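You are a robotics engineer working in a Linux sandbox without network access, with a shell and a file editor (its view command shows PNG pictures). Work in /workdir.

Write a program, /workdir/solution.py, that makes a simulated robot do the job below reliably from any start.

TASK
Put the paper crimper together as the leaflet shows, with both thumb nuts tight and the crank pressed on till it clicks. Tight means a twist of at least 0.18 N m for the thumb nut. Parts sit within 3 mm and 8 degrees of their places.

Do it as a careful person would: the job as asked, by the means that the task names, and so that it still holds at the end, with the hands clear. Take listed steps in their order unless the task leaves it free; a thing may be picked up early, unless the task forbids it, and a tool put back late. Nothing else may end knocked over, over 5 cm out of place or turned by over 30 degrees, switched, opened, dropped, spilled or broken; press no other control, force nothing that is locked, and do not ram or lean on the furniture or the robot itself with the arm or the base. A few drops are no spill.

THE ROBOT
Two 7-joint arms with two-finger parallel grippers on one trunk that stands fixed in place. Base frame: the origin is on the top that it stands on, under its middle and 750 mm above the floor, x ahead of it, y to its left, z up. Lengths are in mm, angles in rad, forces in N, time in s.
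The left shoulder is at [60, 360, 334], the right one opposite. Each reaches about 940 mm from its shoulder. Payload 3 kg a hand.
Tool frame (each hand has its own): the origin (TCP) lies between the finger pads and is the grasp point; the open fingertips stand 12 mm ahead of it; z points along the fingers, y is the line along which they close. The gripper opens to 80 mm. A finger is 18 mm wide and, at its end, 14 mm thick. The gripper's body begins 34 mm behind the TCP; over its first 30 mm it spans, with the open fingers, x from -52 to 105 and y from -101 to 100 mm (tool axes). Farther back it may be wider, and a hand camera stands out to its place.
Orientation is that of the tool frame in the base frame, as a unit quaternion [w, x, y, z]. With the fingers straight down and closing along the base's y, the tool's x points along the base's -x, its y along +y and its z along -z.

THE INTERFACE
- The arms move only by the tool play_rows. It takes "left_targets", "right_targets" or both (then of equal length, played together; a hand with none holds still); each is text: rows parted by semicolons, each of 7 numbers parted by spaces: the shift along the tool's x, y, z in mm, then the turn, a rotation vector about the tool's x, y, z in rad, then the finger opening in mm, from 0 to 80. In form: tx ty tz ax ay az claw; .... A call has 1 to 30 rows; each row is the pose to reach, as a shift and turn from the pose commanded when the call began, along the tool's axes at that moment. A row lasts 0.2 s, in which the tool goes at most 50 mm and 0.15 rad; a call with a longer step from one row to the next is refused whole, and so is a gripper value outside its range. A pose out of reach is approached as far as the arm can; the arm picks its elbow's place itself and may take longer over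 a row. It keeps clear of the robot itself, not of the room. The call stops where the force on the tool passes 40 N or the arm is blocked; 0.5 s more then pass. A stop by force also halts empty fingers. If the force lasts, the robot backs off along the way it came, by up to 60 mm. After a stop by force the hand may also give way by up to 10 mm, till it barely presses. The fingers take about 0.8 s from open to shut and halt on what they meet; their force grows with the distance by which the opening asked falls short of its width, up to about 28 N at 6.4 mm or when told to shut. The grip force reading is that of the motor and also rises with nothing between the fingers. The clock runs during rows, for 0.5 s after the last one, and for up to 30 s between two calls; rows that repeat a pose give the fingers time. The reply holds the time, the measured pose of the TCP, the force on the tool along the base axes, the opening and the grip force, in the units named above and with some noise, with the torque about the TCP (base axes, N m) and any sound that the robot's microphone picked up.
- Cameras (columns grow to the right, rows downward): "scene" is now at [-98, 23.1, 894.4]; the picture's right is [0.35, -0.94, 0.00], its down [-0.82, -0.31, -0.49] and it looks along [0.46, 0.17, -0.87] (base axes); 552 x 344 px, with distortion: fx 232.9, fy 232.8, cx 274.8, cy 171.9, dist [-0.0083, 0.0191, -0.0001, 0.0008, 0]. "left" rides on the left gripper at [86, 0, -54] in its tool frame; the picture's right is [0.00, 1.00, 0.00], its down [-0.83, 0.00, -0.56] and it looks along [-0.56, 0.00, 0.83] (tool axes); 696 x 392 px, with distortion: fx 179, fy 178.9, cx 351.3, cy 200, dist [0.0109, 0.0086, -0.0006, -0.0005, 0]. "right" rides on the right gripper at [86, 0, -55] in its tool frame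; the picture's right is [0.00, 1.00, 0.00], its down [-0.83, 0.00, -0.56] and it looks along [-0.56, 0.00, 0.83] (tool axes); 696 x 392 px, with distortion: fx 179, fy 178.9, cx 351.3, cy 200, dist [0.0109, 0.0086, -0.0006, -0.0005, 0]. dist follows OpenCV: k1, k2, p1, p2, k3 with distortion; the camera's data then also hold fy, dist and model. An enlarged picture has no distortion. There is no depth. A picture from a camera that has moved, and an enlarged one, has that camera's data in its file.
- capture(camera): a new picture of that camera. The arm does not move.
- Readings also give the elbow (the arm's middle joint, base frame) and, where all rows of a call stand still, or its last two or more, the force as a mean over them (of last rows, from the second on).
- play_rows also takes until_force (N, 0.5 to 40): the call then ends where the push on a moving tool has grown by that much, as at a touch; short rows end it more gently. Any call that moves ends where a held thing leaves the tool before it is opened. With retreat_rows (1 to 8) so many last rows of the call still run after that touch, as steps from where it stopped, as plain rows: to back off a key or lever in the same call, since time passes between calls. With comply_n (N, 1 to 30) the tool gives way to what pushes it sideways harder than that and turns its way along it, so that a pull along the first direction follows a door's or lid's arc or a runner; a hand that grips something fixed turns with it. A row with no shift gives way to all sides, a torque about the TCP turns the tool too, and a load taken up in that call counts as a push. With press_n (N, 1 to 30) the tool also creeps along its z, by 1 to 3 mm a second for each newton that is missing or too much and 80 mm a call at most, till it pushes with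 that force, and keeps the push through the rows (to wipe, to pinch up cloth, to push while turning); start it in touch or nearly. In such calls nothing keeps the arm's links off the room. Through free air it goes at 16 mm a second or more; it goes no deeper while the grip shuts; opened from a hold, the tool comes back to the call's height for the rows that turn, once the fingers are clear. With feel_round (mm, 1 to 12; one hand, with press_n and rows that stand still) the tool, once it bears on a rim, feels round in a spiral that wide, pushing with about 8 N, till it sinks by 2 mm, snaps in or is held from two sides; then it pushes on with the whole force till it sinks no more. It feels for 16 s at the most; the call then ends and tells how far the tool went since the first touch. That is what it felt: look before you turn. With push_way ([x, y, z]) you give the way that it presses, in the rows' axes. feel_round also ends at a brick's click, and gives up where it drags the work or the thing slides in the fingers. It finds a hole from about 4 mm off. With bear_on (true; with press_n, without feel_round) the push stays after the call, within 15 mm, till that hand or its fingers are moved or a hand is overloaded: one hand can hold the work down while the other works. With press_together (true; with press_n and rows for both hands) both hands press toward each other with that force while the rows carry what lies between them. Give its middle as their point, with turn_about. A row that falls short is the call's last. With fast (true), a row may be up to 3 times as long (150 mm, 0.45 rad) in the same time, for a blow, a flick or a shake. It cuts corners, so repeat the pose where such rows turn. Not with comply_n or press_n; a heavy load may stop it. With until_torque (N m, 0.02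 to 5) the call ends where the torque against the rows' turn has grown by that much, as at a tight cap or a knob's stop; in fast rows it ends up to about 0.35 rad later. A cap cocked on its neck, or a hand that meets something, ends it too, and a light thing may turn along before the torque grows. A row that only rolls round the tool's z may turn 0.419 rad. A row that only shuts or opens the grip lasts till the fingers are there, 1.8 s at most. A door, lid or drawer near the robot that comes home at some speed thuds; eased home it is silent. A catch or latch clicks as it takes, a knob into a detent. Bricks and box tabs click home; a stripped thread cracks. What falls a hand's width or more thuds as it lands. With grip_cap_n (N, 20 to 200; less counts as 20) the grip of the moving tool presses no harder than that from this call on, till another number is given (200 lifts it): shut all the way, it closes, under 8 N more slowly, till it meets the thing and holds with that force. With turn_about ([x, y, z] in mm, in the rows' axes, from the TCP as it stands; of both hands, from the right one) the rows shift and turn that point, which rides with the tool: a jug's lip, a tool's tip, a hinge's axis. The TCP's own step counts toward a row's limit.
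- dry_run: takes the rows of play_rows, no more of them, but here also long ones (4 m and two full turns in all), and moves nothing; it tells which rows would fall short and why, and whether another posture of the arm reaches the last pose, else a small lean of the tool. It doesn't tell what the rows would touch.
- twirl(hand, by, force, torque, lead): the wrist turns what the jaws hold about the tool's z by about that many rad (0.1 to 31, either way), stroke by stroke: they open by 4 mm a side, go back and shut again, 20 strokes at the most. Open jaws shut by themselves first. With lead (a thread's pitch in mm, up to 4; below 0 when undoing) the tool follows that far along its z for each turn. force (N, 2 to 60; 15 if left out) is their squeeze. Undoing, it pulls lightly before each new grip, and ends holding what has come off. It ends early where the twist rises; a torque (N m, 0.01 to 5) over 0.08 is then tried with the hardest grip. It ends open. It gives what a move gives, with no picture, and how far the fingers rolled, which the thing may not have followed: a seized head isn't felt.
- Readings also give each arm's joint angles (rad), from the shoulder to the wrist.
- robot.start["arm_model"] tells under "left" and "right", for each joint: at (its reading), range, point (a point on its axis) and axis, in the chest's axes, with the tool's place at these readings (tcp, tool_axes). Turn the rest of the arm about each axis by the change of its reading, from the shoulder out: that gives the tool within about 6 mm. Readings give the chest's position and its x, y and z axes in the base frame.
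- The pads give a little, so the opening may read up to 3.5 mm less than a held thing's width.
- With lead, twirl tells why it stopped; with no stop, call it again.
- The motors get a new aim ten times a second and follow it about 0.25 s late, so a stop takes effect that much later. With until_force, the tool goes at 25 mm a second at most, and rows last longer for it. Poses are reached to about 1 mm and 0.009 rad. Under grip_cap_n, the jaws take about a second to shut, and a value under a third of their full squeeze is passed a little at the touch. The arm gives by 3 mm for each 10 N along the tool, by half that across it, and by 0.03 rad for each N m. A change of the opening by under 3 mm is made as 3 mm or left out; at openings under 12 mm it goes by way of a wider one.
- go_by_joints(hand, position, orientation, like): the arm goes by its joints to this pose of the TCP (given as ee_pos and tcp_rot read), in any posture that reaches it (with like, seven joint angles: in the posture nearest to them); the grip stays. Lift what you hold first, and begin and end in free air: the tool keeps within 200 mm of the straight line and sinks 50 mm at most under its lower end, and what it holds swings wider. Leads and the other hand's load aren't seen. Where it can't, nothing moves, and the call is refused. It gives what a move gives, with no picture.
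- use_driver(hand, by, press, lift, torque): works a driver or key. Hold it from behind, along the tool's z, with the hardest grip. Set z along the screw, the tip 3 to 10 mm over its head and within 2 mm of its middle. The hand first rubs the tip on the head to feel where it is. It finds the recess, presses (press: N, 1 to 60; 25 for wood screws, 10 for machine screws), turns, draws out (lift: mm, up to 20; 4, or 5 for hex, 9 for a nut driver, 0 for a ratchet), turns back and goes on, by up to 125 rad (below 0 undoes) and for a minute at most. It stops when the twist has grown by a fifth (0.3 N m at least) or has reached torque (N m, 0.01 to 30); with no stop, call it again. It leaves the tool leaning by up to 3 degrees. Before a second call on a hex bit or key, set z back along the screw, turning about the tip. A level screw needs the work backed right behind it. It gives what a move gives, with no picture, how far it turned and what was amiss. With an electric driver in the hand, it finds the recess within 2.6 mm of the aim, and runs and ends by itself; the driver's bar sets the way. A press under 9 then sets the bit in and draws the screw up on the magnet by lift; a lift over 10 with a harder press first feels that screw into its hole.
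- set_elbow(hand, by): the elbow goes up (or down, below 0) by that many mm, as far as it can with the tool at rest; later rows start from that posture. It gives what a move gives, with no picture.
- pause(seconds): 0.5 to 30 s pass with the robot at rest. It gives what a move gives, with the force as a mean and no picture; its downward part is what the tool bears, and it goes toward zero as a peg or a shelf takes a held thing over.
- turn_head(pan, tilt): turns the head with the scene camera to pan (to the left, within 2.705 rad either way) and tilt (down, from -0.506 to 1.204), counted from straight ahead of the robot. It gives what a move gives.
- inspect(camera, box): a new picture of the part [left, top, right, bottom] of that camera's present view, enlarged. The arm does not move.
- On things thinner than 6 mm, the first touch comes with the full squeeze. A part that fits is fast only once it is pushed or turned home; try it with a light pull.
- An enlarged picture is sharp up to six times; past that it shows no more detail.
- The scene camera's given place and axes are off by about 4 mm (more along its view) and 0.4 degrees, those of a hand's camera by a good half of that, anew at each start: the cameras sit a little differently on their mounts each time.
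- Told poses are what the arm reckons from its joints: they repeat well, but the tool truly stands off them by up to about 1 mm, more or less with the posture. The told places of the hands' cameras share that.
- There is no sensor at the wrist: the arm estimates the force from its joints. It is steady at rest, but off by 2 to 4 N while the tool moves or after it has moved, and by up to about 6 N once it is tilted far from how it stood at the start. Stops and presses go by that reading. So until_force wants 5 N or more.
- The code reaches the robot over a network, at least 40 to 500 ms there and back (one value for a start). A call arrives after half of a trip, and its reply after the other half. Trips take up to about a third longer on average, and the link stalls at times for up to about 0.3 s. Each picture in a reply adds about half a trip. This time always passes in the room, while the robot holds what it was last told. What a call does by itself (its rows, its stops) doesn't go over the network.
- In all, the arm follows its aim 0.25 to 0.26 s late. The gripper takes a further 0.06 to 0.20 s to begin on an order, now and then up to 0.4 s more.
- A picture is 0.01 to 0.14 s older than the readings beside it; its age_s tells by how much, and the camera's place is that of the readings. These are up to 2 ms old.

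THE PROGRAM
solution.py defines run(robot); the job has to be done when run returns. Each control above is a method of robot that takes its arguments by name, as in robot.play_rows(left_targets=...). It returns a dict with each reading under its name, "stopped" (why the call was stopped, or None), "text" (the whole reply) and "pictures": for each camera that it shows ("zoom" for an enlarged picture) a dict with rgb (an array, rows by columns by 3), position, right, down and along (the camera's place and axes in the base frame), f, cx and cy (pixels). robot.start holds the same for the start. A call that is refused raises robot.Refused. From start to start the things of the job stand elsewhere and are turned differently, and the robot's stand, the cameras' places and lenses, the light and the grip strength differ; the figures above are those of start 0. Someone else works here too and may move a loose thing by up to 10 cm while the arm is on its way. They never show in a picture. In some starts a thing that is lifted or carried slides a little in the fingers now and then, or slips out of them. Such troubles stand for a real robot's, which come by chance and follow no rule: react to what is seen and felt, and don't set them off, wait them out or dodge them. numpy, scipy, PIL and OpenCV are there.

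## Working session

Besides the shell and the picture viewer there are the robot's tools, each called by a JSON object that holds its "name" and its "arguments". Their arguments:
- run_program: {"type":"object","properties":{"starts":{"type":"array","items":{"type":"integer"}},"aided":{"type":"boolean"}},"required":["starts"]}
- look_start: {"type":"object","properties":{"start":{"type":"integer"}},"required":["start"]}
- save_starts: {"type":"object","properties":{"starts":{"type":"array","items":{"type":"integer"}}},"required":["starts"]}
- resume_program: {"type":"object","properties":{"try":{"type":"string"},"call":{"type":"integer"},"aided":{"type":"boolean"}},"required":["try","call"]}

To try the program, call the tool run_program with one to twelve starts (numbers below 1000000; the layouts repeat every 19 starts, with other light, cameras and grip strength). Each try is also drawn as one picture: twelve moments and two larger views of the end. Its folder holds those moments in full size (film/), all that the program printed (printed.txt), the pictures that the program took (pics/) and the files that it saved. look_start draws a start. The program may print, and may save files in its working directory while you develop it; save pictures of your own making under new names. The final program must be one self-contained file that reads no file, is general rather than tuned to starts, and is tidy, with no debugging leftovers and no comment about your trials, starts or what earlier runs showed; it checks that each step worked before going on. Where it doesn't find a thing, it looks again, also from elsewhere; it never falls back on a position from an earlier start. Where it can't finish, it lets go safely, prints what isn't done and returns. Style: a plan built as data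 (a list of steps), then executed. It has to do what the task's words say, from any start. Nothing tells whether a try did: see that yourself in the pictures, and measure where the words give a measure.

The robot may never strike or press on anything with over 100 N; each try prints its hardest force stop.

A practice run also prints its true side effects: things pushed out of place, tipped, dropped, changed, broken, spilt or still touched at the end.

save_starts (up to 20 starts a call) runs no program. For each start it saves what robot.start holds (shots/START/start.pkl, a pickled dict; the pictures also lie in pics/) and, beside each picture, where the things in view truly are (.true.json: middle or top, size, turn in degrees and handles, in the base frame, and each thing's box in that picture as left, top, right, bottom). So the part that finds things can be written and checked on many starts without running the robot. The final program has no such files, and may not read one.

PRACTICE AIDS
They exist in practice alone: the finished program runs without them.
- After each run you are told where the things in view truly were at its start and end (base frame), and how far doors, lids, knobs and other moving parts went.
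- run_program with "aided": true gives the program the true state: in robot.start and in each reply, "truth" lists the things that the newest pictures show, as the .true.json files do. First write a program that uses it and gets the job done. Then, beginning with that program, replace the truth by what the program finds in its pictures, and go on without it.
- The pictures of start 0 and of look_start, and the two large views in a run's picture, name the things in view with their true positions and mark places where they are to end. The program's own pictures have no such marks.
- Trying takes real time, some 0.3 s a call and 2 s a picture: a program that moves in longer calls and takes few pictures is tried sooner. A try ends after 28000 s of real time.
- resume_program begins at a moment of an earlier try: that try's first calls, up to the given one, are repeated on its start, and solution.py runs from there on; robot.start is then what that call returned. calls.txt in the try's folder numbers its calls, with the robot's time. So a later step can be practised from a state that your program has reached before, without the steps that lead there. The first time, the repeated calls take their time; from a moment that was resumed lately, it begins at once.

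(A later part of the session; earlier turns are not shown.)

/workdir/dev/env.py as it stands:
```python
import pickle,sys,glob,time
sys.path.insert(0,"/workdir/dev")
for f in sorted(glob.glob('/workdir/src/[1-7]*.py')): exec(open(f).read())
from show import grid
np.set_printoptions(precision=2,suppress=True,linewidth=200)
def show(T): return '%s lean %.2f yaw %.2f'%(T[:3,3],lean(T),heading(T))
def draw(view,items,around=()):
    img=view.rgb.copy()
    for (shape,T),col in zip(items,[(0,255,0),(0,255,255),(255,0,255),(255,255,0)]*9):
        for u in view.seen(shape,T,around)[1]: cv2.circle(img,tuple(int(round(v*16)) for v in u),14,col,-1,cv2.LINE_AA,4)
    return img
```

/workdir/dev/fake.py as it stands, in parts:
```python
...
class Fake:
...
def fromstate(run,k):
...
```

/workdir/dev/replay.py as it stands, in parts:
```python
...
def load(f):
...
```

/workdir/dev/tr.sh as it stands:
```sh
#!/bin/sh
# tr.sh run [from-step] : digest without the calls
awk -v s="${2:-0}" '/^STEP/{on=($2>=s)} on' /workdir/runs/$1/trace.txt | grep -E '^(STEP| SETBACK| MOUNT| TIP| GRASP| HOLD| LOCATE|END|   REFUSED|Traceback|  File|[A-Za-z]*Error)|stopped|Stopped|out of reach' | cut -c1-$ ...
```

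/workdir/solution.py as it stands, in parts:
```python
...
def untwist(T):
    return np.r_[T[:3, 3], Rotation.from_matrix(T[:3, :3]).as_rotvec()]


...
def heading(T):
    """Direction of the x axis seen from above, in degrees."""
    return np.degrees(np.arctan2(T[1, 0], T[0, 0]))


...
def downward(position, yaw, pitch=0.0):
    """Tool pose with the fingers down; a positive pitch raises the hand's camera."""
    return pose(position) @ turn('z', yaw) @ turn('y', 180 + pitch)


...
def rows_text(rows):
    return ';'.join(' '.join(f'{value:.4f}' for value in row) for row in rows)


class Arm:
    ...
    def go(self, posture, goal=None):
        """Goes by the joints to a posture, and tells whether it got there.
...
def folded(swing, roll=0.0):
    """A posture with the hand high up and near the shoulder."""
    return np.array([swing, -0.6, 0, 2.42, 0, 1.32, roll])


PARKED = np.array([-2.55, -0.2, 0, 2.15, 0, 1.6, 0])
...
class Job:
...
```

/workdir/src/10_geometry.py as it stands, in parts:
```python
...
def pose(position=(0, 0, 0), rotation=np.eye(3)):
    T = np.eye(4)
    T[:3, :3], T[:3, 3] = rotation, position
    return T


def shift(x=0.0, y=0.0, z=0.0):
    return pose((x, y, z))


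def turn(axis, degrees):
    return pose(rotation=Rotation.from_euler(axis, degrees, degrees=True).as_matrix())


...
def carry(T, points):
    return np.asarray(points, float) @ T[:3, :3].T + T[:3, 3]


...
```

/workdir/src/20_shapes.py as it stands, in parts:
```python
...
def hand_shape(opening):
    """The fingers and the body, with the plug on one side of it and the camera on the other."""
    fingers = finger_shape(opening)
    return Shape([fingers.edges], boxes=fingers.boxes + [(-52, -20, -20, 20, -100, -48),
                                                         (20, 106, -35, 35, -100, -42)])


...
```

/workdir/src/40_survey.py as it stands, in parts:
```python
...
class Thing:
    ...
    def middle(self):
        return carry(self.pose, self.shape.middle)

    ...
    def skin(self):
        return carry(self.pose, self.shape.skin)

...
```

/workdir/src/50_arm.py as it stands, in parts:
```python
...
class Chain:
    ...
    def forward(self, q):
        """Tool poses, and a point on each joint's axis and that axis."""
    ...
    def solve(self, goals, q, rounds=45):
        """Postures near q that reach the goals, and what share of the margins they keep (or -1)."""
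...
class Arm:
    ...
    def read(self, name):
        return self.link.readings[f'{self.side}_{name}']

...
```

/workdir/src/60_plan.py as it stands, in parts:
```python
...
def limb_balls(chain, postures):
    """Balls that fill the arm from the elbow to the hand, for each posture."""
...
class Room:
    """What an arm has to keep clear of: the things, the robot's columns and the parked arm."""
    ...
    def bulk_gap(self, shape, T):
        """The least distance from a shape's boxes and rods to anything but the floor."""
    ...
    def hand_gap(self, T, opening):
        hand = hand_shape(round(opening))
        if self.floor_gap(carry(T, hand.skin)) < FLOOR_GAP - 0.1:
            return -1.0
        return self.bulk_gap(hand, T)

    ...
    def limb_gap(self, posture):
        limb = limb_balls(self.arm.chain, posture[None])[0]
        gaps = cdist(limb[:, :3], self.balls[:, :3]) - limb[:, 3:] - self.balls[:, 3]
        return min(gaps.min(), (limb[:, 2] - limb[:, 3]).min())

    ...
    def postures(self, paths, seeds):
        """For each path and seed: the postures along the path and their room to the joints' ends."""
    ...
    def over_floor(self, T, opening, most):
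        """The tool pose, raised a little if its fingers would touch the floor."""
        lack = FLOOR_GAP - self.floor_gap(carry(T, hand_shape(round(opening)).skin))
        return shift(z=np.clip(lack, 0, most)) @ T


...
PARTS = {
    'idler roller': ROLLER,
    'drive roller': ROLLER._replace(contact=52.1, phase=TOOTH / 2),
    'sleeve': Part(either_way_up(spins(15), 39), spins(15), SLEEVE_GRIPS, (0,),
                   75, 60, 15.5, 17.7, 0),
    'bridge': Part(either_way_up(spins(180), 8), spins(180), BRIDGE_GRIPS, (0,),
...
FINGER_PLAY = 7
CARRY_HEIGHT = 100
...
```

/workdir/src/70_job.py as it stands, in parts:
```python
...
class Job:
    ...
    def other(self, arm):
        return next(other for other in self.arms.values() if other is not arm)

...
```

```bash
cd /workdir && sh dev/tr.sh 032_start34 3 250 | grep -v -E "^  File|Traceback|LOCATE.*(base|bridge)|HOLD" | cut -c1-215 | head -44
```

```text
STEP 3 idler roller on the white pin call 38 t 57.5
 GRASP idler roller ('right', 'grip', [0], 'w', 46, 'cant', 0, 'cost 0.5', 'direct', True, '[256.7  348.5   33.74]', '[-0.   -0.21 -0.98]') 0.2s
 LOCATE o004_idler_roller True [255.7  339.48   4.94] lean 12.4 yaw 125.0 moved [-0.87 -1.92  4.45] sup 0.91 mid [255.6 344.6  28.5] TRUE [256.0, 345.0, 28.0] yaw 21.0 tilt 12  0.3s
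 GRASP idler roller ('right', 'grip', [0], 'w', 46, 'cant', 0, 'cost 0.7', 'direct', True, '[255.51 346.75  38.16]', '[ 0.01 -0.21 -0.98]') 0.3s
   46 t74 play right_t=9 rows ..9.67 0.18 -6.2 -0.1 -0.04 -0.9 53 -> r [246.0, 369.0, 126.0] F [-0.8, -1.2, 0.6] Tz -0.16 w 53.1 ['right hand out of reach, approached as far as the arm can: row 3 (row 3: the arm wou
 GRASP idler roller ('right', 'grip', [6], 'w', 46, 'cant', 0, 'cost 1.1', 'direct', True, '[256.29 346.32  41.71]', '[-0.17  0.05 -0.98]') 0.5s
   47 t76 play right_t=3 rows ..2.35 12.72 -93.19 -0 0 0 53 -> r [246.7, 369.3, 169.7] F [0.9, -0.5, 0.5] Tz -0.12 w 53.1 ['right hand out of reach, approached as far as the arm can: row 2 (row 2: the arm would meet
 GRASP idler roller ('right', 'grip', [6], 'w', 46, 'cant', 0, 'cost 1.1', 'direct', True, '[256.72 346.78  41.61]', '[-0.26 -0.05 -0.96]') 0.5s
   48 t77 play right_t=5 rows ..-1.57 32.55 -46.02 -0.14 -0.13 0.06 53 -> r [245.7, 364.8, 162.7] F [-1.0, -0.4, 0.9] Tz -0.05 w 53.1 ['right hand out of reach, approached as far as the arm can: row 1 (row 1: the ar
 GRASP idler roller ('right', 'grip', [1], 'w', 46, 'cant', 10, 'cost 1.1', 'direct', True, '[255.51 346.75  38.16]', '[-0.06 -0.05 -1.  ]') 0.6s
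   49 t79 play right_t=3 rows ..3 7.11 -57.06 -0.02 0 -0.2 53 -> r [245.8, 364.8, 162.7] F [-1.0, -0.4, 0.9] Tz -0.05 w 53.1 ['right hand out of reach, approached as far as the arm can: row 1 (row 1: the arm would m
 GRASP idler roller ('right', 'grip', [12], 'w', 46, 'cant', 0, 'cost 1.3', 'direct', True, '[257.85 346.35  42.71]', '[-0.39  0.03 -0.92]') 1.0s
   50 t81 play right_t=5 rows ..-2.18 36.75 -51 -0.11 -0.19 0.02 53 -> r [245.8, 364.8, 162.7] F [-0.9, -0.4, 0.7] Tz -0.05 w 53.1 ['right hand out of reach, approached as far as the arm can: row 1 (row 1: the arm w
 GRASP idler roller ('right', 'grip', [12], 'w', 46, 'cant', 0, 'cost 1.3', 'direct', True, '[257.02 345.48  42.89]', '[-0.25  0.18 -0.95]') 0.9s
   51 t83 play right_t=2 rows ..2.3 10.95 -59.94 0 0 0 53 -> r [245.8, 364.8, 162.7] F [-0.9, -0.4, 0.8] Tz -0.05 w 53.1 ['right hand out of reach, approached as far as the arm can: row 1 (row 1: the arm would meet 
 GRASP idler roller ('right', 'grip', [18], 'w', 48, 'cant', 0, 'cost 1.8', 'direct', True, '[256.72 343.36  36.89]', '[-0.19  0.32 -0.93]') 1.5s
   52 t86 play right_t=2 rows ..2.3 10.95 -59.94 0 0 0 53 -> r [245.8, 364.8, 162.7] F [-0.9, -0.3, 0.8] Tz -0.05 w 53.1 ['right hand out of reach, approached as far as the arm can: row 1 (row 1: the arm would meet 
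 SETBACK the idler roller could not be approached
 GRASP idler roller ('right', 'grip', [1], 'w', 46, 'cant', 10, 'cost 2.2', 'direct', True, '[256.71 348.48  33.75]', '[ 0.08 -0.06 -1.  ]') 1.8s
 LOCATE o006_idler_roller True [255.55 339.97   4.81] lean 12.4 yaw 21.0 moved [-1.01 -1.47  4.31] sup 0.88 mid [255.5 345.2  28.3] TRUE [256.0, 345.0, 28.0] yaw 21.0 tilt 12  0.4s
 GRASP idler roller ('right', 'grip', [1], 'w', 46, 'cant', 10, 'cost 1.9', 'direct', True, '[255.48 347.29  38.01]', '[ 0.09 -0.07 -0.99]') 1.7s
   95 t154 play right_t=5 rows ..-0.01 0.62 11.92 0 -0 0 0 until_f=10 -> r [300.5, 58.4, 52.5] F [-0.9, 0.2, 1.5] Tz 0.0 w 45.9 ["stopped in row 5 (right hand): the force on the tool changed by as much as was asked;
STEP 4 drive roller on the pink pin call 102 t 160.1
 GRASP drive roller ('right', 'grip', [0], 'w', 46, 'cant', 0, 'cost 0.1', 'direct', True, '[217.96 218.42  39.84]', '[ 0.01 -0.   -1.  ]') 0.2s
 LOCATE o011_drive_roller True [218.51 218.42   5.78] lean 0.0 yaw -6.2 moved [ 0.12  0.14 -0.06] sup 0.90 mid [218.5 218.4  37.4] TRUE [219.0, 219.0, 38.0] yaw -135.0 tilt 0  0.3s
 GRASP drive roller ('right', 'grip', [0], 'w', 46, 'cant', 0, 'cost 0.0', 'direct', True, '[218.51 218.42  39.78]', '[ 0. -0. -1.]') 0.2s
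STEP 5 first sleeve on its post call 135 t 199.3
 GRASP sleeve ('left', 'grip', [0], 'w', 18, 'cant', 0, 'cost 1.5', 'direct', True, '[ 223.   -247.74   32.63]', '[-0.03  0.   -1.  ]') 1.3s
 LOCATE o016_sleeve True [ 222.15 -243.75   -0.67] lean 7.3 yaw 68.8 moved [ 0.27  3.88 -0.32] sup 0.44 mid [ 221.2 -246.1   18.7] TRUE [222.0, -245.0, 26.0] yaw -170.0 tilt 0  0.3s
 GRASP sleeve ('left', 'grip', [1], 'w', 18, 'cant', 0, 'cost 1.7', 'direct', True, '[ 220.77 -247.3    28.96]', '[-0.35  0.26 -0.9 ]') 2.2s
   151 t233 play left_ta=13 rows ..0 -0 55.09 0 0 0 25 until_f=10 -> l [230.4, -254.1, 53.0] F [1.0, -2.4, 0.8] Tz -0.16 w 24.8 ["stopped in row 10 (left hand): the force on the tool changed by as much as was asked;
 SETBACK the fingers met something on their way
 GRASP sleeve ('left', 'grip', [0], 'w', 18, 'cant', 0, 'cost 1.5', 'direct', True, '[ 222.91 -247.57   32.63]', '[-0.03  0.02 -1.  ]') 1.0s
 LOCATE o018_sleeve True [ 215.13 -243.27   -3.54] lean 0.0 yaw -0.1 moved [-6.66  3.55 -3.2 ] sup 0.40 mid [ 215.1 -243.3   16. ] TRUE [222.0, -245.0, 26.0] yaw -170.0 tilt 0  0.3s
 GRASP sleeve ('left', 'grip', [0], 'w', 18, 'cant', 0, 'cost 1.1', 'direct', True, '[ 215.13 -243.27   29.46]', '[ 0.  0. -1.]') 0.6s
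 GRASP sleeve ('left', 'grip', [0], 'w', 18, 'cant', 0, 'cost 1.1', 'direct', True, '[ 215.13 -243.27   29.46]', '[ 0.  0. -1.]') 0.6s
 LOCATE o019_sleeve True [ 212.16 -253.68   -3.84] lean 9.2 yaw -130.7 moved [ -2.97 -10.4   -0.29] sup 0.43 mid [ 214.2 -251.3   15.4] TRUE [222.0, -245.0, 26.0] yaw -170.0 tilt 0  0.2s
 GRASP sleeve ('left', 'grip', [0], 'w', 18, 'cant', 0, 'cost 1.1', 'direct', True, '[ 215.6  -249.68   28.74]', '[-0.1  -0.12 -0.99]') 0.6s
 GRASP sleeve ('left', 'grip', [0], 'w', 18, 'cant', 0, 'cost 1.1', 'direct', True, '[ 215.6  -249.68   28.74]', '[-0.1  -0.12 -0.99]') 0.6s
 LOCATE o020_sleeve True [ 210.74 -253.53   -2.76] lean 12.5 yaw -137.7 moved [-1.42  0.15  1.07] sup 0.42 mid [ 213.9 -250.7   16.3] TRUE [222.0, -245.0, 26.0] yaw -170.0 tilt 0  0.2s
 GRASP sleeve ('left', 'grip', [0], 'w', 18, 'cant', 0, 'cost 1.1', 'direct', True, '[ 216.02 -248.72   29.46]', '[-0.16 -0.15 -0.98]') 0.7s
 GRASP sleeve ('left', 'grip', [0], 'w', 18, 'cant', 0, 'cost 1.1', 'direct', True, '[ 216.02 -248.72   29.46]', '[-0.16 -0.15 -0.98]') 0.7s
 LOCATE o021_sleeve False [ 210.74 -253.53   -2.76] lean 12.5 yaw -137.7 moved [0. 0. 0.] sup 0.21 mid [ 213.9 -250.7   16.3] TRUE [222.0, -245.0, 26.0] yaw -170.0 tilt 0  0.2s
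 SETBACK the sleeve is not where it was seen
```

```bash
cd /workdir && sed -n 40,50p runs/032_start34/calls.txt | cut -c1-200; grep -n -E "^   (4[0-9]) |refused" runs/032_start34/trace.txt | sed -n 2,12p | cut -c1-460; grep -h -o "the arm would [a-z' ]*" runs/03[12]*/trace.txt | sort | uniq -c
```

```text
40 64.2 s play_rows
41 64.3 s inspect
42 65.7 s play_rows
43 65.9 s inspect
44 67.9 s play_rows
45 71.8 s play_rows
46 73.8 s play_rows
47 75.5 s play_rows
48 77.3 s play_rows
49 79.2 s play_rows
50 81.4 s play_rows
47:   42 t66 play right_t=3 rows ..0 0 0 0 0 1.22 70 -> r [256.1, 346.5, 122.8] F [-0.5, -0.2, -0.4] Tz -0.04 w 70.0 
50:   44 t68 play right_t=2 rows ..0 0 0 0 0 0 53 -> r [256.5, 346.6, 122.8] F [0.6, 0.0, 1.2] Tz -0.05 w 53.1 
51:   refused go_by_joints {'hand': 'right', 'like': [1.21, 1.12, 0.25, 0.8, -0.28, 1.46, -2.56], 'position': [254.98, 367.07, 129.79]} go_by_joints was refused: it found no way there; nothing moved
52:   45 t72 play right_t=9 rows ..-23.73 -0.52 -1.79 -0.1 0.06 -0.97 53 -> r [244.7, 367.2, 125.4] F [-0.8, 0.3, -0.6] Tz -0.05 w 53.1 
53:   46 t74 play right_t=9 rows ..9.67 0.18 -6.2 -0.1 -0.04 -0.9 53 -> r [246.0, 369.0, 126.0] F [-0.8, -1.2, 0.6] Tz -0.16 w 53.1 ['right hand out of reach, approached as far as the arm can: row 3 (row 3: the arm would meet the other arm; short by 1.0 mm and 0.105 rad)']
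55:   refused go_by_joints {'hand': 'right', 'like': [0.85, 1.2, 1.15, 0.87, -1.02, 1.65, -1.66], 'position': [250.0, 369.35, 218.83]} go_by_joints was refused: it found no way there; nothing moved
56:   47 t76 play right_t=3 rows ..2.35 12.72 -93.19 -0 0 0 53 -> r [246.7, 369.3, 169.7] F [0.9, -0.5, 0.5] Tz -0.12 w 53.1 ['right hand out of reach, approached as far as the arm can: row 2 (row 2: the arm would meet the other arm; short by 20.0 mm and 0.0 rad)']
58:   refused go_by_joints {'hand': 'right', 'like': [1.14, 1.21, 0.62, 0.46, -0.52, 1.87, -1.82], 'position': [249.86, 343.84, 218.75]} go_by_joints was refused: it found no way there; nothing moved
59:   48 t77 play right_t=5 rows ..-1.57 32.55 -46.02 -0.14 -0.13 0.06 53 -> r [245.7, 364.8, 162.7] F [-1.0, -0.4, 0.9] Tz -0.05 w 53.1 ['right hand out of reach, approached as far as the arm can: row 1 (row 1: the arm would meet the other arm; short by 18.0 mm and 0.07 rad)']
61:   refused go_by_joints {'hand': 'right', 'like': [1.02, 1.2, 0.94, 0.65, -0.86, 1.73, -1.97], 'position': [250.0, 368.5, 218.83]} go_by_joints was refused: it found no way there; nothing moved
62:   49 t79 play right_t=3 rows ..3 7.11 -57.06 -0.02 0 -0.2 53 -> r [245.8, 364.8, 162.7] F [-1.0, -0.4, 0.9] Tz -0.05 w 53.1 ['right hand out of reach, approached as far as the arm can: row 1 (row 1: the arm would meet the other arm; short by 7.0 mm and 0.105 rad)']
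      8 the arm would meet the other arm
     35 the arm would meet the robot's body
```

```bash
cd /workdir
grep -h -o "the arm would meet the other arm.\{0,30\}" runs/03[12]*/trace.txt | head -3; grep -l "would meet" runs/03[12]*/trace.txt; grep -h "dry_run \[" runs/03[12]*/trace.txt | cut -c1-260 | sort -k3 | uniq -f1 -c | head
cat > dev/t20.py <<'E'
exec(open('dev/fake.py').read())
job=fromstate('032_start24',10)
th=next(t for t in job.loose if t.kind=='thumb nut'); th.pose=pose([178.8,-300.9,5])
for t in job.things: print(t.kind,t.middle.round())
for arm in job.arms.values():
      room=job.room(arm,but=th)
      for i,g in enumerate(PARTS[th.kind].grips):
            op=g.width+FINGER_PLAY
            gs=[th.pose@T@g.tool for T in PARTS[th.kind].turns]; gs=[room.over_floor(T@turn('x',g.cant),op,g.spare) for T in gs if T[2,2]<-.5 and abs(T[2,1])<.3]
            if not gs: continue
            paths=np.array([[T, shift(z=35) @ T, shift(z=CARRY_HEIGHT) @ T, T @ shift(z=-35), T @ shift(z=-95)] for T in gs])
            gaps=np.array([[room.hand_gap(T,op) for T in p] for p in paths])
            out = paths[0, 0, :3, 3] - arm.chain.points[0]; swing = np.arctan2(out[1], out[0]) * arm.chain.axes[0, 2]
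            qs,rooms=room.postures(paths,[[swing, 0, 0, 2.2, t, 1, r] for t in (0, -1.5, 1.5) for r in (-2.6, -0.8, 1)])
            for b in np.flatnonzero(gaps.min(1)>-6):
                print('%s%d %s gap %s room %.2f limb %.0f col %.0f'%(arm.side[0],i,gs[b][:3,2],gaps[b].round().astype(int),rooms[b].max(),min(map(room.limb_gap,qs[b,rooms[b].argmax()])),norm(carry(gs[b],hand_shape(op).skin)[:,:2]-(60,-360),axis=1).min()))
E
python3 dev/t20.py
```

```text
the arm would meet the other arm; short by 32.0 mm and 0.017 r
the arm would meet the other arm; short by 1.0 mm and 0.105 ra
the arm would meet the other arm; short by 20.0 mm and 0.0 rad
runs/031_start16/trace.txt
runs/032_start24/trace.txt
runs/032_start34/trace.txt
     28    346 dry_run ["left hand would fall short: row 1 (row 1: the arm would meet the robot's body; short by 18.0 mm and 0.0 rad; no clear posture reaches the last pose from here; it does with the tool turned by [-0.244, "]
      7    514 dry_run ["left hand would fall short: row 1 (row 1: the arm would meet the robot's body; short by 21.0 mm and 0.0 rad; no clear posture reaches the last pose from here; it does with the tool turned by [-0.244, "]
base [264. -10.  38.]
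leaflet [470.   4. 133.]
fittings board [ 260. -217.   12.]
roller board [256. 182.  11.]
crank [ 164. -128.    9.]
thumb nut [ 179. -301.   12.]
idler roller [264.  11.  41.]
drive roller [264. -31.  48.]
sleeve [264.  55.  35.]
sleeve [264. -75.  35.]
bridge [264. -10.  59.]
thumb nut [264.  55.  69.]
l2 [-0.3   0.08 -0.95] gap [-4 -5 -4  6 20] room 2.08 limb 14 col 91
l2 [-0.31  0.   -0.95] gap [ 0 -1 -1  9 20] room 2.16 limb 12 col 95
l2 [-0.3  -0.08 -0.95] gap [ 3  2  2 13 20] room 2.24 limb 21 col 98
l2 [-0.27 -0.15 -0.95] gap [ 5  4  4 15 20] room 2.30 limb 15 col 100
l2 [-0.22 -0.22 -0.95] gap [ 1  0  0 11 20] room 2.34 limb 8 col 96
l2 [-0.15 -0.27 -0.95] gap [-1 -1 -1  8 20] room 2.35 limb -13 col 95
l4 [-0.55  0.15 -0.82] gap [-1  9  9 20 20] room 1.75 limb 35 col 105
l4 [-0.57  0.   -0.82] gap [-1 16 16 20 20] room 1.96 limb 35 col 112
l4 [-0.55 -0.15 -0.82] gap [-1 20 20 17 20] room 2.13 limb 32 col 119
l4 [-0.5  -0.29 -0.82] gap [-1 20 20 16 20] room 2.26 limb 28 col 122
l4 [-0.41 -0.41 -0.82] gap [-1 20 20 16 20] room 2.34 limb 17 col 116
l4 [-0.29 -0.5  -0.82] gap [-1 13 13 19 20] room 2.33 limb 0 col 109
l4 [-0.15 -0.55 -0.82] gap [-1 -2 -2  5 20] room 1.87 limb -19 col 94
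l8 [-0.68  0.18 -0.71] gap [-1 10 10 -1 20] room 1.13 limb 3 col 106
l8 [-0.71  0.   -0.71] gap [-1 16 16 -1 20] room 1.78 limb -1 col 112
l8 [-0.68 -0.18 -0.71] gap [-1 12 20 -1 20] room 2.01 limb 6 col 120
l8 [-0.61 -0.35 -0.71] gap [-1  9 20 -1 20] room 2.19 limb 31 col 122
l8 [-0.5  -0.5  -0.71] gap [-1 10 20 -1 20] room 2.27 limb 43 col 116
l8 [-0.35 -0.61 -0.71] gap [-1 13 13 -1 20] room 2.15 limb 19 col 109
l8 [-0.18 -0.68 -0.71] gap [-1  5  6 -1 20] room 1.52 limb -2 col 102
r2 [-0.3   0.08 -0.95] gap [-4 -4 -4  6 20] room -1.00 limb 103 col 91
r2 [-0.31  0.   -0.95] gap [ 0 -1 -1  9 20] room -1.00 limb 94 col 95
r2 [-0.3  -0.08 -0.95] gap [ 3  2  2 13 20] room -1.00 limb -23 col 98
r2 [-0.27 -0.15 -0.95] gap [ 5  4  5 15 20] room -1.00 limb 61 col 100
r2 [-0.22 -0.22 -0.95] gap [ 1  0  1 11 20] room -1.00 limb -68 col 96
r2 [-0.15 -0.27 -0.95] gap [ 0 -1 -1  8 20] room -1.00 limb 63 col 95
r4 [-0.55  0.15 -0.82] gap [-1  9  9 20 20] room -1.00 limb 44 col 105
r4 [-0.57  0.   -0.82] gap [-1 16 16 20 20] room -1.00 limb 46 col 112
r4 [-0.55 -0.15 -0.82] gap [-1 20 20 17 20] room -1.00 limb 56 col 119
r4 [-0.5  -0.29 -0.82] gap [-1 20 20 16 20] room -1.00 limb 73 col 122
r4 [-0.41 -0.41 -0.82] gap [-1 20 20 16 20] room -1.00 limb 77 col 116
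r4 [-0.29 -0.5  -0.82] gap [-1 13 13 19 20] room -1.00 limb 79 col 109
r4 [-0.15 -0.55 -0.82] gap [-1 -2 -2  5 20] room -1.00 limb 78 col 94
r8 [-0.68  0.18 -0.71] gap [-1 10 10 -1 20] room -1.00 limb 3 col 106
r8 [-0.71  0.   -0.71] gap [-1 16 16 -1 20] room 0.03 limb -1 col 112
r8 [-0.68 -0.18 -0.71] gap [-1 12 20 -1 20] room 0.11 limb 6 col 120
r8 [-0.61 -0.35 -0.71] gap [-1  9 20 -1 20] room 0.12 limb 31 col 122
r8 [-0.5  -0.5  -0.71] gap [-1 10 20 -1 20] room 0.07 limb 60 col 116
r8 [-0.35 -0.61 -0.71] gap [-1 13 13 -1 20] room 0.08 limb -8 col 109
r8 [-0.18 -0.68 -0.71] gap [-1  5  6 -1 20] room 0.13 limb 10 col 102
```

```bash
cd /workdir && cat src/[1-7]*.py > solution.py && cat >> solution.py <<'E'

import pickle, re
def run(robot):
    job = Job(robot); out = []
    for side, s in (('right', 1), ('left', -1)):
        arm = job.arms[side]
        for a in job.arms.values():
            if not a.parked: a.go(folded(-0.9)); a.go(PARKED)
        arm.go(folded(-0.6)); arm.go(folded(0.6))
        for roll in (-2.0, -0.4, 1.2):
            q = np.array([0.9, 0.6, 0, 1.7, 0, 0.9, roll]); arm.go(q)
            here = arm.aim
            for bearing, z, dyaw, pitch in product((-75, -45, -15, 10), (30, 110, 170, 240), (-45, 0, 45), (0, 25, -25)):
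                d = carry(turn('z', s * bearing), [1, 0, 0]); c = np.array([60, s * 360, z])
                yaw = heading(here) + 180 + dyaw
                A, B = downward(c + 270 * d, yaw, pitch), downward(c + 70 * d, yaw, pitch)
                rows = rows_text([[*untwist(inv(here) @ T), 50] for T in (A, B)])
                try: r = robot.dry_run(**{side + '_targets': rows})
                except robot.Refused as e: continue
                out.append((side, arm.posture, A, B, r['text']))
        arm.go(folded(0.6))
    pickle.dump((robot.start, out), open('dry.pkl', 'wb'))
E
```

```text
(no output)
```

{"name": "run_program", "arguments": {"starts": [5], "aided": true}}

```text
start 5: the program crashed; ended at 24 s after 7 calls; force stops 1, the hardest at 45 N; side effects: crimper leaflet is still touched; picture: runs/033_start5/film.png
truly, at the start (base frame, mm): crimper base middle [265.0, -10.0, 38.0], turned -90.0 degrees; idler roller middle [180.0, 236.0, 30.0], turned 5.0 degrees; drive roller middle [236.0, 173.0, 38.0], turned 2.0 degrees; spacer sleeve middle [218.0, -219.0, 26.0], turned 167.0 degrees; spacer sleeve middle [327.0, -136.0, 26.0], turned -105.0 degrees; bridge plate middle [302.0, 185.0, 22.0], turned -89.0 degrees; thumb nut middle [271.0, -236.0, 13.0], turned 161.0 degrees; thumb nut middle [180.0, -301.0, 13.0], turned 112.0 degrees; crank middle [164.0, -128.0, 11.0], turned 47.0 degrees; glue nozzle middle [480.0, -445.0, 169.0], turned to 120.0 degrees (shut 0.0, open 120.0); glue bottle collar middle [480.0, -445.0, 150.0], turned -128.0 degrees; glue bottle middle [480.0, -445.0, 78.0], turned -128.0 degrees; crimper leaflet middle [497.0, 6.0, 133.0], turned -93.0 degrees; narrow three-petal cone middle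 [600.0, -410.0, 27.0], its own corners [[574.0, -382.0, 2.0], [588.0, -448.0, 2.0], [625.0, -438.0, 2.0], [630.0, -383.0, 1.0]], 67% lying open; orange middle [647.0, -626.0, 106.0], turned -41.0 degrees; wide three-petal cone middle [600.0, -510.0, 18.0], its own corners [[564.0, -476.0, 16.0], [572.0, -550.0, 9.0], [591.0, -549.0, 30.0], [625.0, -504.0, 3.0]], 52% lying open
truly, at the end (base frame, mm): crimper base middle [265.0, -10.0, 38.0], turned -90.0 degrees; idler roller middle [180.0, 236.0, 30.0], turned 5.0 degrees; drive roller middle [236.0, 173.0, 38.0], turned 2.0 degrees; spacer sleeve middle [218.0, -219.0, 26.0], turned 167.0 degrees; spacer sleeve middle [327.0, -136.0, 26.0], turned -105.0 degrees; bridge plate middle [302.0, 185.0, 22.0], turned -89.0 degrees; thumb nut middle [271.0, -236.0, 13.0], turned 161.0 degrees; thumb nut middle [180.0, -301.0, 13.0], turned 112.0 degrees; crank middle [164.0, -128.0, 11.0], turned 47.0 degrees; crimper leaflet middle [502.0, 43.0, 133.0], turned -92.0 degrees; glue dish middle [560.0, 345.0, 18.0], turned -90.0 degrees; roller board middle [258.0, 185.0, 11.0], turned -89.0 degrees; bud vase middle [690.0, 400.0, 70.0], turned -90.0 degrees; paper square middle [545.0, 460.0, 0.0], its own corners [[492.0, 506.0, 0.0], [499.0, 407.0, 0.0], [598.0, 414.0, 0.0], [591.0, 513.0, 0.0]], 100% lying open; paper square middle [420.0, 460.0, 1.0], its own corners [[367.0, 506.0, 0.0], [374.0, 407.0, 1.0], [473.0, 414.0, 0.0], [466.0, 513.0, 1.0]], 100% lying open; paper calyx middle [238.0, 401.0, 17.0], its own corners [[217.0, 422.0, 0.0], [212.0, 387.0, 0.0], [244.0, 372.0, 0.0], [252.0, 428.0, 0.0]], 100% lying open
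truly, parts that move: glue nozzle turns from 0 (shut) to 120 (open) degrees: 120 at the start, 120 to 120 on the way, 120 at the end
Traceback (most recent call last):
  File "solution.py", line 1871, in run
    q = np.array([0.9, 0.6, 0, 1.7, 0, 0.9, roll]); arm.go(q)
                                                    ~~~~~~^^^
  File "solution.py", line 859, in go
    raise Setback(f'the {self.side} arm was stopped on its way')
<run_path>.Setback: the right arm was stopped on its way
```

```bash
cd /workdir && sed -i 's/q = np.array(\[0.9, 0.6, 0, 1.7, 0, 0.9, roll\]); arm.go(q)/arm.go(folded(0.6, roll))/' solution.py && grep -n "folded(0.6, roll)" solution.py
```

```text
1871:            arm.go(folded(0.6, roll))
```

{"name": "run_program", "arguments": {"starts": [5], "aided": true}}

```text
start 5: the program ran to its end; ended at 456 s after 882 calls; force stops 0; side effects: none; picture: runs/034_start5/film.png
truly, at the start (base frame, mm): crimper base middle [265.0, -10.0, 38.0], turned -90.0 degrees; idler roller middle [180.0, 236.0, 30.0], turned 5.0 degrees; drive roller middle [236.0, 173.0, 38.0], turned 2.0 degrees; spacer sleeve middle [218.0, -219.0, 26.0], turned 167.0 degrees; spacer sleeve middle [327.0, -136.0, 26.0], turned -105.0 degrees; bridge plate middle [302.0, 185.0, 22.0], turned -89.0 degrees; thumb nut middle [271.0, -236.0, 13.0], turned 161.0 degrees; thumb nut middle [180.0, -301.0, 13.0], turned 112.0 degrees; crank middle [164.0, -128.0, 11.0], turned 47.0 degrees; glue nozzle middle [480.0, -445.0, 169.0], turned to 120.0 degrees (shut 0.0, open 120.0); glue bottle collar middle [480.0, -445.0, 150.0], turned -128.0 degrees; glue bottle middle [480.0, -445.0, 78.0], turned -128.0 degrees; crimper leaflet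 middle [497.0, 6.0, 133.0], turned -93.0 degrees; narrow three-petal cone middle [600.0, -410.0, 27.0], its own corners [[574.0, -382.0, 2.0], [588.0, -448.0, 2.0], [625.0, -438.0, 2.0], [630.0, -383.0, 1.0]], 67% lying open; orange middle [647.0, -626.0, 106.0], turned -41.0 degrees; wide three-petal cone middle [600.0, -510.0, 18.0], its own corners [[564.0, -476.0, 16.0], [572.0, -550.0, 9.0], [591.0, -549.0, 30.0], [625.0, -504.0, 3.0]], 52% lying open
truly, at the end (base frame, mm): crimper base middle [265.0, -10.0, 38.0], turned -90.0 degrees; idler roller middle [180.0, 236.0, 30.0], turned 5.0 degrees; drive roller middle [236.0, 173.0, 38.0], turned 2.0 degrees; spacer sleeve middle [218.0, -219.0, 26.0], turned 167.0 degrees; spacer sleeve middle [327.0, -136.0, 26.0], turned -105.0 degrees; bridge plate middle [302.0, 185.0, 22.0], turned -89.0 degrees; thumb nut middle [271.0, -236.0, 13.0], turned 161.0 degrees; thumb nut middle [180.0, -301.0, 13.0], turned 112.0 degrees; crank middle [164.0, -128.0, 11.0], turned 47.0 degrees; crimper leaflet middle [497.0, 6.0, 133.0], turned -93.0 degrees; roller board middle [258.0, 185.0, 11.0], turned -89.0 degrees; art brush middle [-60.0, -690.0, 5.0], turned -90.0 degrees
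truly, parts that move: glue nozzle turns from 0 (shut) to 120 (open) degrees: 120 at the start, 120 to 120 on the way, 120 at the end
```

```bash
cd /workdir && cat > dev/t21.py <<'E'
exec(open('dev/fake.py').read())
import re,collections
start,out=pickle.load(open('runs/034_start5/dry.pkl','rb'))
F=Fake.__new__(Fake); F.start=start; job=Job(F)
rows=[]; cnt=collections.Counter()
for side,q,A,B,t in out:
    m1=re.search(r'row 1: ',t); m=re.search(r"row 2: ([^;]*); short by ([\d.]+) mm and ([\d.]+) rad",t)
    cnt[(bool(m1),m and m.group(1))]+=1
    if m1 or not m: continue
    d=(A-B)[:3,3]/norm((A-B)[:3,3]); T=pose(d*float(m.group(2)))@B
    rows.append((side,q,T,m.group(1),float(m.group(3))))
print(cnt)
pickle.dump(rows,open('dev/boundary.pkl','wb'))
res=collections.defaultdict(list)
for side,q,T,why,rad in rows:
    if 'meet' not in why: continue
    arm=job.arms[side]; room=Room(arm,job.other(arm),[],[])
    qq,r=arm.chain.solve(T[None],q[None]); 
    res[(why[-12:],round(T[2,3]))].append((room.bulk_gap(hand_shape(50),T),room.limb_gap(qq[0])))
for k,v in sorted(res.items()):
    v=np.array(v); print(k,len(v),'hand',np.percentile(v[:,0],[0,25,50,75,100]).round(),'min of both',np.percentile(v.min(1),[0,25,50,75,100]).round())
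E
python3 dev/t21.py
```

```text
Counter({(False, 'the arm would meet the other arm'): 422, (False, "the arm would meet the robot's body"): 239, (True, None): 203})
('he other arm', 30) 26 hand [ 4.  7. 17. 20. 20.] min of both [-82. -30. -18.  -1.   9.]
('he other arm', 110) 71 hand [-49. -24.   0.  18.  20.] min of both [-79. -41. -25.  -8.  19.]
('he other arm', 170) 166 hand [-61. -32. -20.   1.  20.] min of both [-83. -38. -29. -18.  20.]
('he other arm', 240) 159 hand [-51. -29. -10.   5.  20.] min of both [-89. -32. -23. -14.  20.]
("robot's body", 30) 136 hand [-26.  -1.   4.   8.  20.] min of both [-111.  -24.   -1.    4.   12.]
("robot's body", 110) 95 hand [-26.  -6.  -0.   4.  20.] min of both [-94. -20.  -4.   1.   8.]
("robot's body", 170) 2 hand [20. 20. 20. 20. 20.] min of both [-71. -71. -71. -71. -71.]
("robot's body", 240) 6 hand [-15.  -8.  12.  18.  20.] min of both [-45. -43. -37. -37. -35.]
```

```bash
cd /workdir && cat > dev/t22.py <<'E'
exec(open('dev/fake.py').read())
rows=pickle.load(open('dev/boundary.pkl','rb'))
start,_=pickle.load(open('runs/034_start5/dry.pkl','rb'))
F=Fake.__new__(Fake); F.start=start; job=Job(F)
for s,a in job.arms.items():
    T,P,A=a.chain.forward(PARKED[None]); print(s,'shoulder',P[0,1],'axis2',A[0,1],'elbow',P[0,3])
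n=0
for side,q,T,why,rad in rows:
    if 'meet' not in why: continue
    arm=job.arms[side]; room=Room(arm,job.other(arm),[],[])
    qq,r=arm.chain.solve(T[None],q[None]); g=room.bulk_gap(hand_shape(50),T),room.limb_gap(qq[0])
    if min(g)>2:
        c=job.other(arm).chain.points[0]*[1,1,0]; m=np.array([1,np.sign(c[1]),1])
        sk=carry(T,hand_shape(50).skin); k=norm(sk[:,:2]-c[:2],axis=1).argmin(); L=limb_balls(arm.chain,qq)[0]
        print(side[0],why[-4:],'gap %.0f %.0f'%g,'tcp',((T[:3,3]-c)*m).round(),'near',((sk[k]-c)*m).round(),'loc',hand_shape(50).skin[k].round(),'wrist',((L[4,:3]-c)*m).round(),'rad %.2f'%rad)
E
python3 dev/t22.py | sort -k2,2 -s | cut -c1-170 | awk 'NR<3 || /arm/ || NR%3==0' | head -60
```

```text
r  arm gap 6 28 tcp [213. -57.  30.] near [101. -24. 113.] loc [ -18.  101. -100.] wrist [179. -52. 252.] rad 0.00
r  arm gap 6 9 tcp [152. -41.  30.] near [ 97. -31.  78.] loc [-52.  20. -48.] wrist [ 144. -128.  237.] rad 0.00
r  arm gap 6 9 tcp [152. -41.  30.] near [ 97. -34.  78.] loc [-52. -20. -48.] wrist [ 144. -128.  237.] rad 0.00
r  arm gap 18 29 tcp [224. -60. 110.] near [112. -27. 193.] loc [ -18.  101. -100.] wrist [188. -55. 332.] rad 0.00
r  arm gap 3 37 tcp [127. -34. 110.] near [ 96. -21. 175.] loc [-52. -20. -48.] wrist [183. -93. 320.] rad 0.00
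r  arm gap 20 39 tcp [237. -64. 170.] near [125. -31. 253.] loc [ -18.  101. -100.] wrist [198. -58. 391.] rad 0.00
r  arm gap 20 47 tcp [258. -69. 240.] near [146. -36. 323.] loc [ -18.  101. -100.] wrist [214. -63. 460.] rad 0.00
r  arm gap 15 21 tcp [170. -46. 240.] near [115. -39. 288.] loc [-52. -20. -48.] wrist [ 155. -132.  447.] rad 0.00
r  arm gap 5 41 tcp [138. -37. 240.] near [108. -24. 305.] loc [-52. -20. -48.] wrist [197. -97. 448.] rad 0.00
r  arm gap 4 31 tcp [137.  24.  30.] near [ 87. -49.  70.] loc [-22.  88. -34.] wrist [164. -95. 219.] rad 0.00
r  arm gap 7 30 tcp [141.  25. 110.] near [ 91. -48. 150.] loc [-22.  88. -34.] wrist [171. -96. 297.] rad 0.00
r  arm gap 20 11 tcp [264.  46. 110.] near [173.  41. 179.] loc [ -52.  -17. -100.] wrist [188. -62. 292.] rad 0.00
r  arm gap 20 3 tcp [255.  45. 170.] near [165.  40. 239.] loc [ -52.  -17. -100.] wrist [178. -64. 351.] rad 0.00
r  arm gap 3 11 tcp [  58. -216.  240.] near [   5. -111.  323.] loc [ -18.  101. -100.] wrist [  92. -222.  462.] rad 0.00
r  arm gap 7 28 tcp [213. -57.  30.] near [102. -21. 113.] loc [ -18.  101. -100.] wrist [180. -51. 252.] rad 0.00
r  arm gap 19 31 tcp [225. -60. 110.] near [114. -24. 193.] loc [ -18.  101. -100.] wrist [191. -54. 332.] rad 0.00
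r  arm gap 17 27 tcp [222. -60. 170.] near [111. -23. 253.] loc [ -18.  101. -100.] wrist [187. -53. 392.] rad 0.00
r  arm gap 20 44 tcp [256. -69. 240.] near [145. -33. 323.] loc [ -18.  101. -100.] wrist [214. -61. 461.] rad 0.00
r  arm gap 20 12 tcp [266.  47. 110.] near [129.  27. 156.] loc [ 106.   10. -100.] wrist [182. -59. 289.] rad 0.00
r  arm gap 20 14 tcp [266.  47. 170.] near [129.  27. 216.] loc [ 106.   10. -100.] wrist [181. -59. 349.] rad 0.00
r  arm gap 20 32 tcp [238.  42. 240.] near [121.  47. 323.] loc [  18.  101. -100.] wrist [ 190. -114.  395.] rad 0.00
r  arm gap 20 14 tcp [266.  47. 170.] near [130.  23. 216.] loc [ 106.    2. -100.] wrist [179. -57. 350.] rad 0.00
r  arm gap 11 25 tcp [190.  33. 240.] near [106.  49. 323.] loc [106. -35. -42.] wrist [213. -89. 427.] rad 0.00
r  arm gap 20 13 tcp [266.  47. 240.] near [130.  23. 286.] loc [ 106.    2. -100.] wrist [176. -57. 418.] rad 0.00
l  arm gap 9 30 tcp [216. -58.  30.] near [103. -25. 113.] loc [ -18. -101. -100.] wrist [181. -52. 252.] rad 0.00
l  arm gap 3 37 tcp [127. -34. 110.] near [ 96. -21. 175.] loc [-52.  20. -48.] wrist [183. -93. 320.] rad 0.00
l  arm gap 19 30 tcp [225. -60. 110.] near [113. -27. 193.] loc [ -18. -101. -100.] wrist [189. -55. 332.] rad 0.00
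l  arm gap 20 39 tcp [237. -63. 170.] near [125. -30. 253.] loc [ -18. -101. -100.] wrist [198. -58. 391.] rad 0.00
l  arm gap 15 21 tcp [170. -45. 240.] near [115. -39. 288.] loc [-52.  20. -48.] wrist [ 155. -132.  447.] rad 0.00
l  arm gap 5 41 tcp [138. -37. 240.] near [108. -24. 305.] loc [-52.  20. -48.] wrist [198. -97. 448.] rad 0.00
l  arm gap 20 47 tcp [258. -69. 240.] near [146. -36. 323.] loc [ -18. -101. -100.] wrist [214. -62. 460.] rad 0.00
l  arm gap 20 12 tcp [265.  47. 110.] near [174.  42. 179.] loc [ -52.   17. -100.] wrist [189. -62. 292.] rad 0.00
l  arm gap 9 32 tcp [144.  25. 110.] near [ 87. -58. 150.] loc [ -22. -101.  -34.] wrist [175. -95. 297.] rad 0.00
l  arm gap 20 6 tcp [258.  46. 170.] near [168.  40. 239.] loc [ -52.   17. -100.] wrist [180. -63. 351.] rad 0.00
l  arm gap 4 36 tcp [141.  25. 240.] near [ 91. -48. 280.] loc [-22. -88. -34.] wrist [178. -99. 424.] rad 0.00
l  arm gap 3 7 tcp [  55. -205.  170.] near [   2. -100.  253.] loc [ -18. -101. -100.] wrist [  90. -211.  392.] rad 0.00
l  arm gap 3 11 tcp [  58. -215.  240.] near [   5. -111.  323.] loc [ -18. -101. -100.] wrist [  92. -221.  462.] rad 0.00
l  arm gap 7 27 tcp [213. -57.  30.] near [102. -21. 113.] loc [ -18. -101. -100.] wrist [180. -51. 252.] rad 0.00
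l  arm gap 18 29 tcp [224. -60. 110.] near [113. -24. 193.] loc [ -18. -101. -100.] wrist [190. -54. 332.] rad 0.00
l  arm gap 17 27 tcp [222. -59. 170.] near [111. -23. 253.] loc [ -18. -101. -100.] wrist [186. -53. 392.] rad 0.00
l  arm gap 20 43 tcp [256. -68. 240.] near [145. -32. 323.] loc [ -18. -101. -100.] wrist [213. -61. 461.] rad 0.00
l  arm gap 20 11 tcp [266.  47. 110.] near [129.  27. 156.] loc [ 106.  -10. -100.] wrist [182. -59. 289.] rad 0.00
l  arm gap 20 14 tcp [266.  47. 170.] near [129.  27. 216.] loc [ 106.  -10. -100.] wrist [180. -59. 349.] rad 0.00
l  arm gap 20 33 tcp [239.  42. 240.] near [122.  47. 323.] loc [  18. -101. -100.] wrist [ 190. -113.  395.] rad 0.00
l  arm gap 20 14 tcp [266.  47. 170.] near [130.  23. 216.] loc [ 106.   -2. -100.] wrist [180. -57. 350.] rad 0.00
l  arm gap 13 26 tcp [192.  34. 240.] near [108.  49. 323.] loc [106.  35. -42.] wrist [215. -88. 427.] rad 0.00
r body gap 7 27 tcp [  53. -197.   30.] near [  26. -100.   69.] loc [ -18. -101.  -34.] wrist [  97. -249.  244.] rad 0.00
r body gap 9 3 tcp [ 98. -98.  30.] near [ 72. -76.  95.] loc [-52.  20. -48.] wrist [  52. -237.  201.] rad 0.00
r body gap 5 44 tcp [ 137. -137.   30.] near [ 91. -44.  64.] loc [ -22. -101.  -34.] wrist [ 132. -224.  237.] rad 0.00
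r body gap 10 48 tcp [132. -35.  30.] near [ 98. -39.  95.] loc [-52.  20. -48.] wrist [ 152. -149.  223.] rad 0.00
r body gap 7 29 tcp [  53. -197.   30.] near [  26. -100.   70.] loc [ 22. 101. -34.] wrist [  97. -251.  244.] rad 0.00
r body gap 7 54 tcp [ 146. -146.   30.] near [ 73. -73.  64.] loc [-22. 101. -34.] wrist [ 140. -233.  237.] rad 0.00
r body gap 8 15 tcp [ 97. -97.  30.] near [ 72. -75.  95.] loc [-52.  20. -48.] wrist [  66. -250.  192.] rad 0.00
r body gap 10 8 tcp [ 99. -98. 110.] near [ 73. -76. 175.] loc [-52.  20. -48.] wrist [  69. -252.  271.] rad 0.00
r body gap 3 46 tcp [189. -51.  30.] near [ 85. -51.  64.] loc [-22. 101. -34.] wrist [ 176. -138.  237.] rad 0.00
r body gap 3 54 tcp [197.  35. 110.] near [ 97.  19. 150.] loc [-22. 101. -34.] wrist [ 176. -124.  268.] rad 0.00
r body gap 2 8 tcp [ 132. -132.   30.] near [ 92. -36.  64.] loc [ 22. 101. -34.] wrist [ 111. -217.  237.] rad 0.00
l body gap 13 2 tcp [  46. -172.   30.] near [ 80. -74.  64.] loc [-22. 101. -34.] wrist [  60. -259.  237.] rad 0.00
l body gap 2 40 tcp [ 153. -153.   30.] near [ 71. -69. 113.] loc [ -18.  101. -100.] wrist [ 125. -239.  236.] rad 0.00
l body gap 8 10 tcp [ 112. -112.   30.] near [ 80. -66.  78.] loc [-52. -20. -48.] wrist [ 113. -200.  237.] rad 0.00
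```

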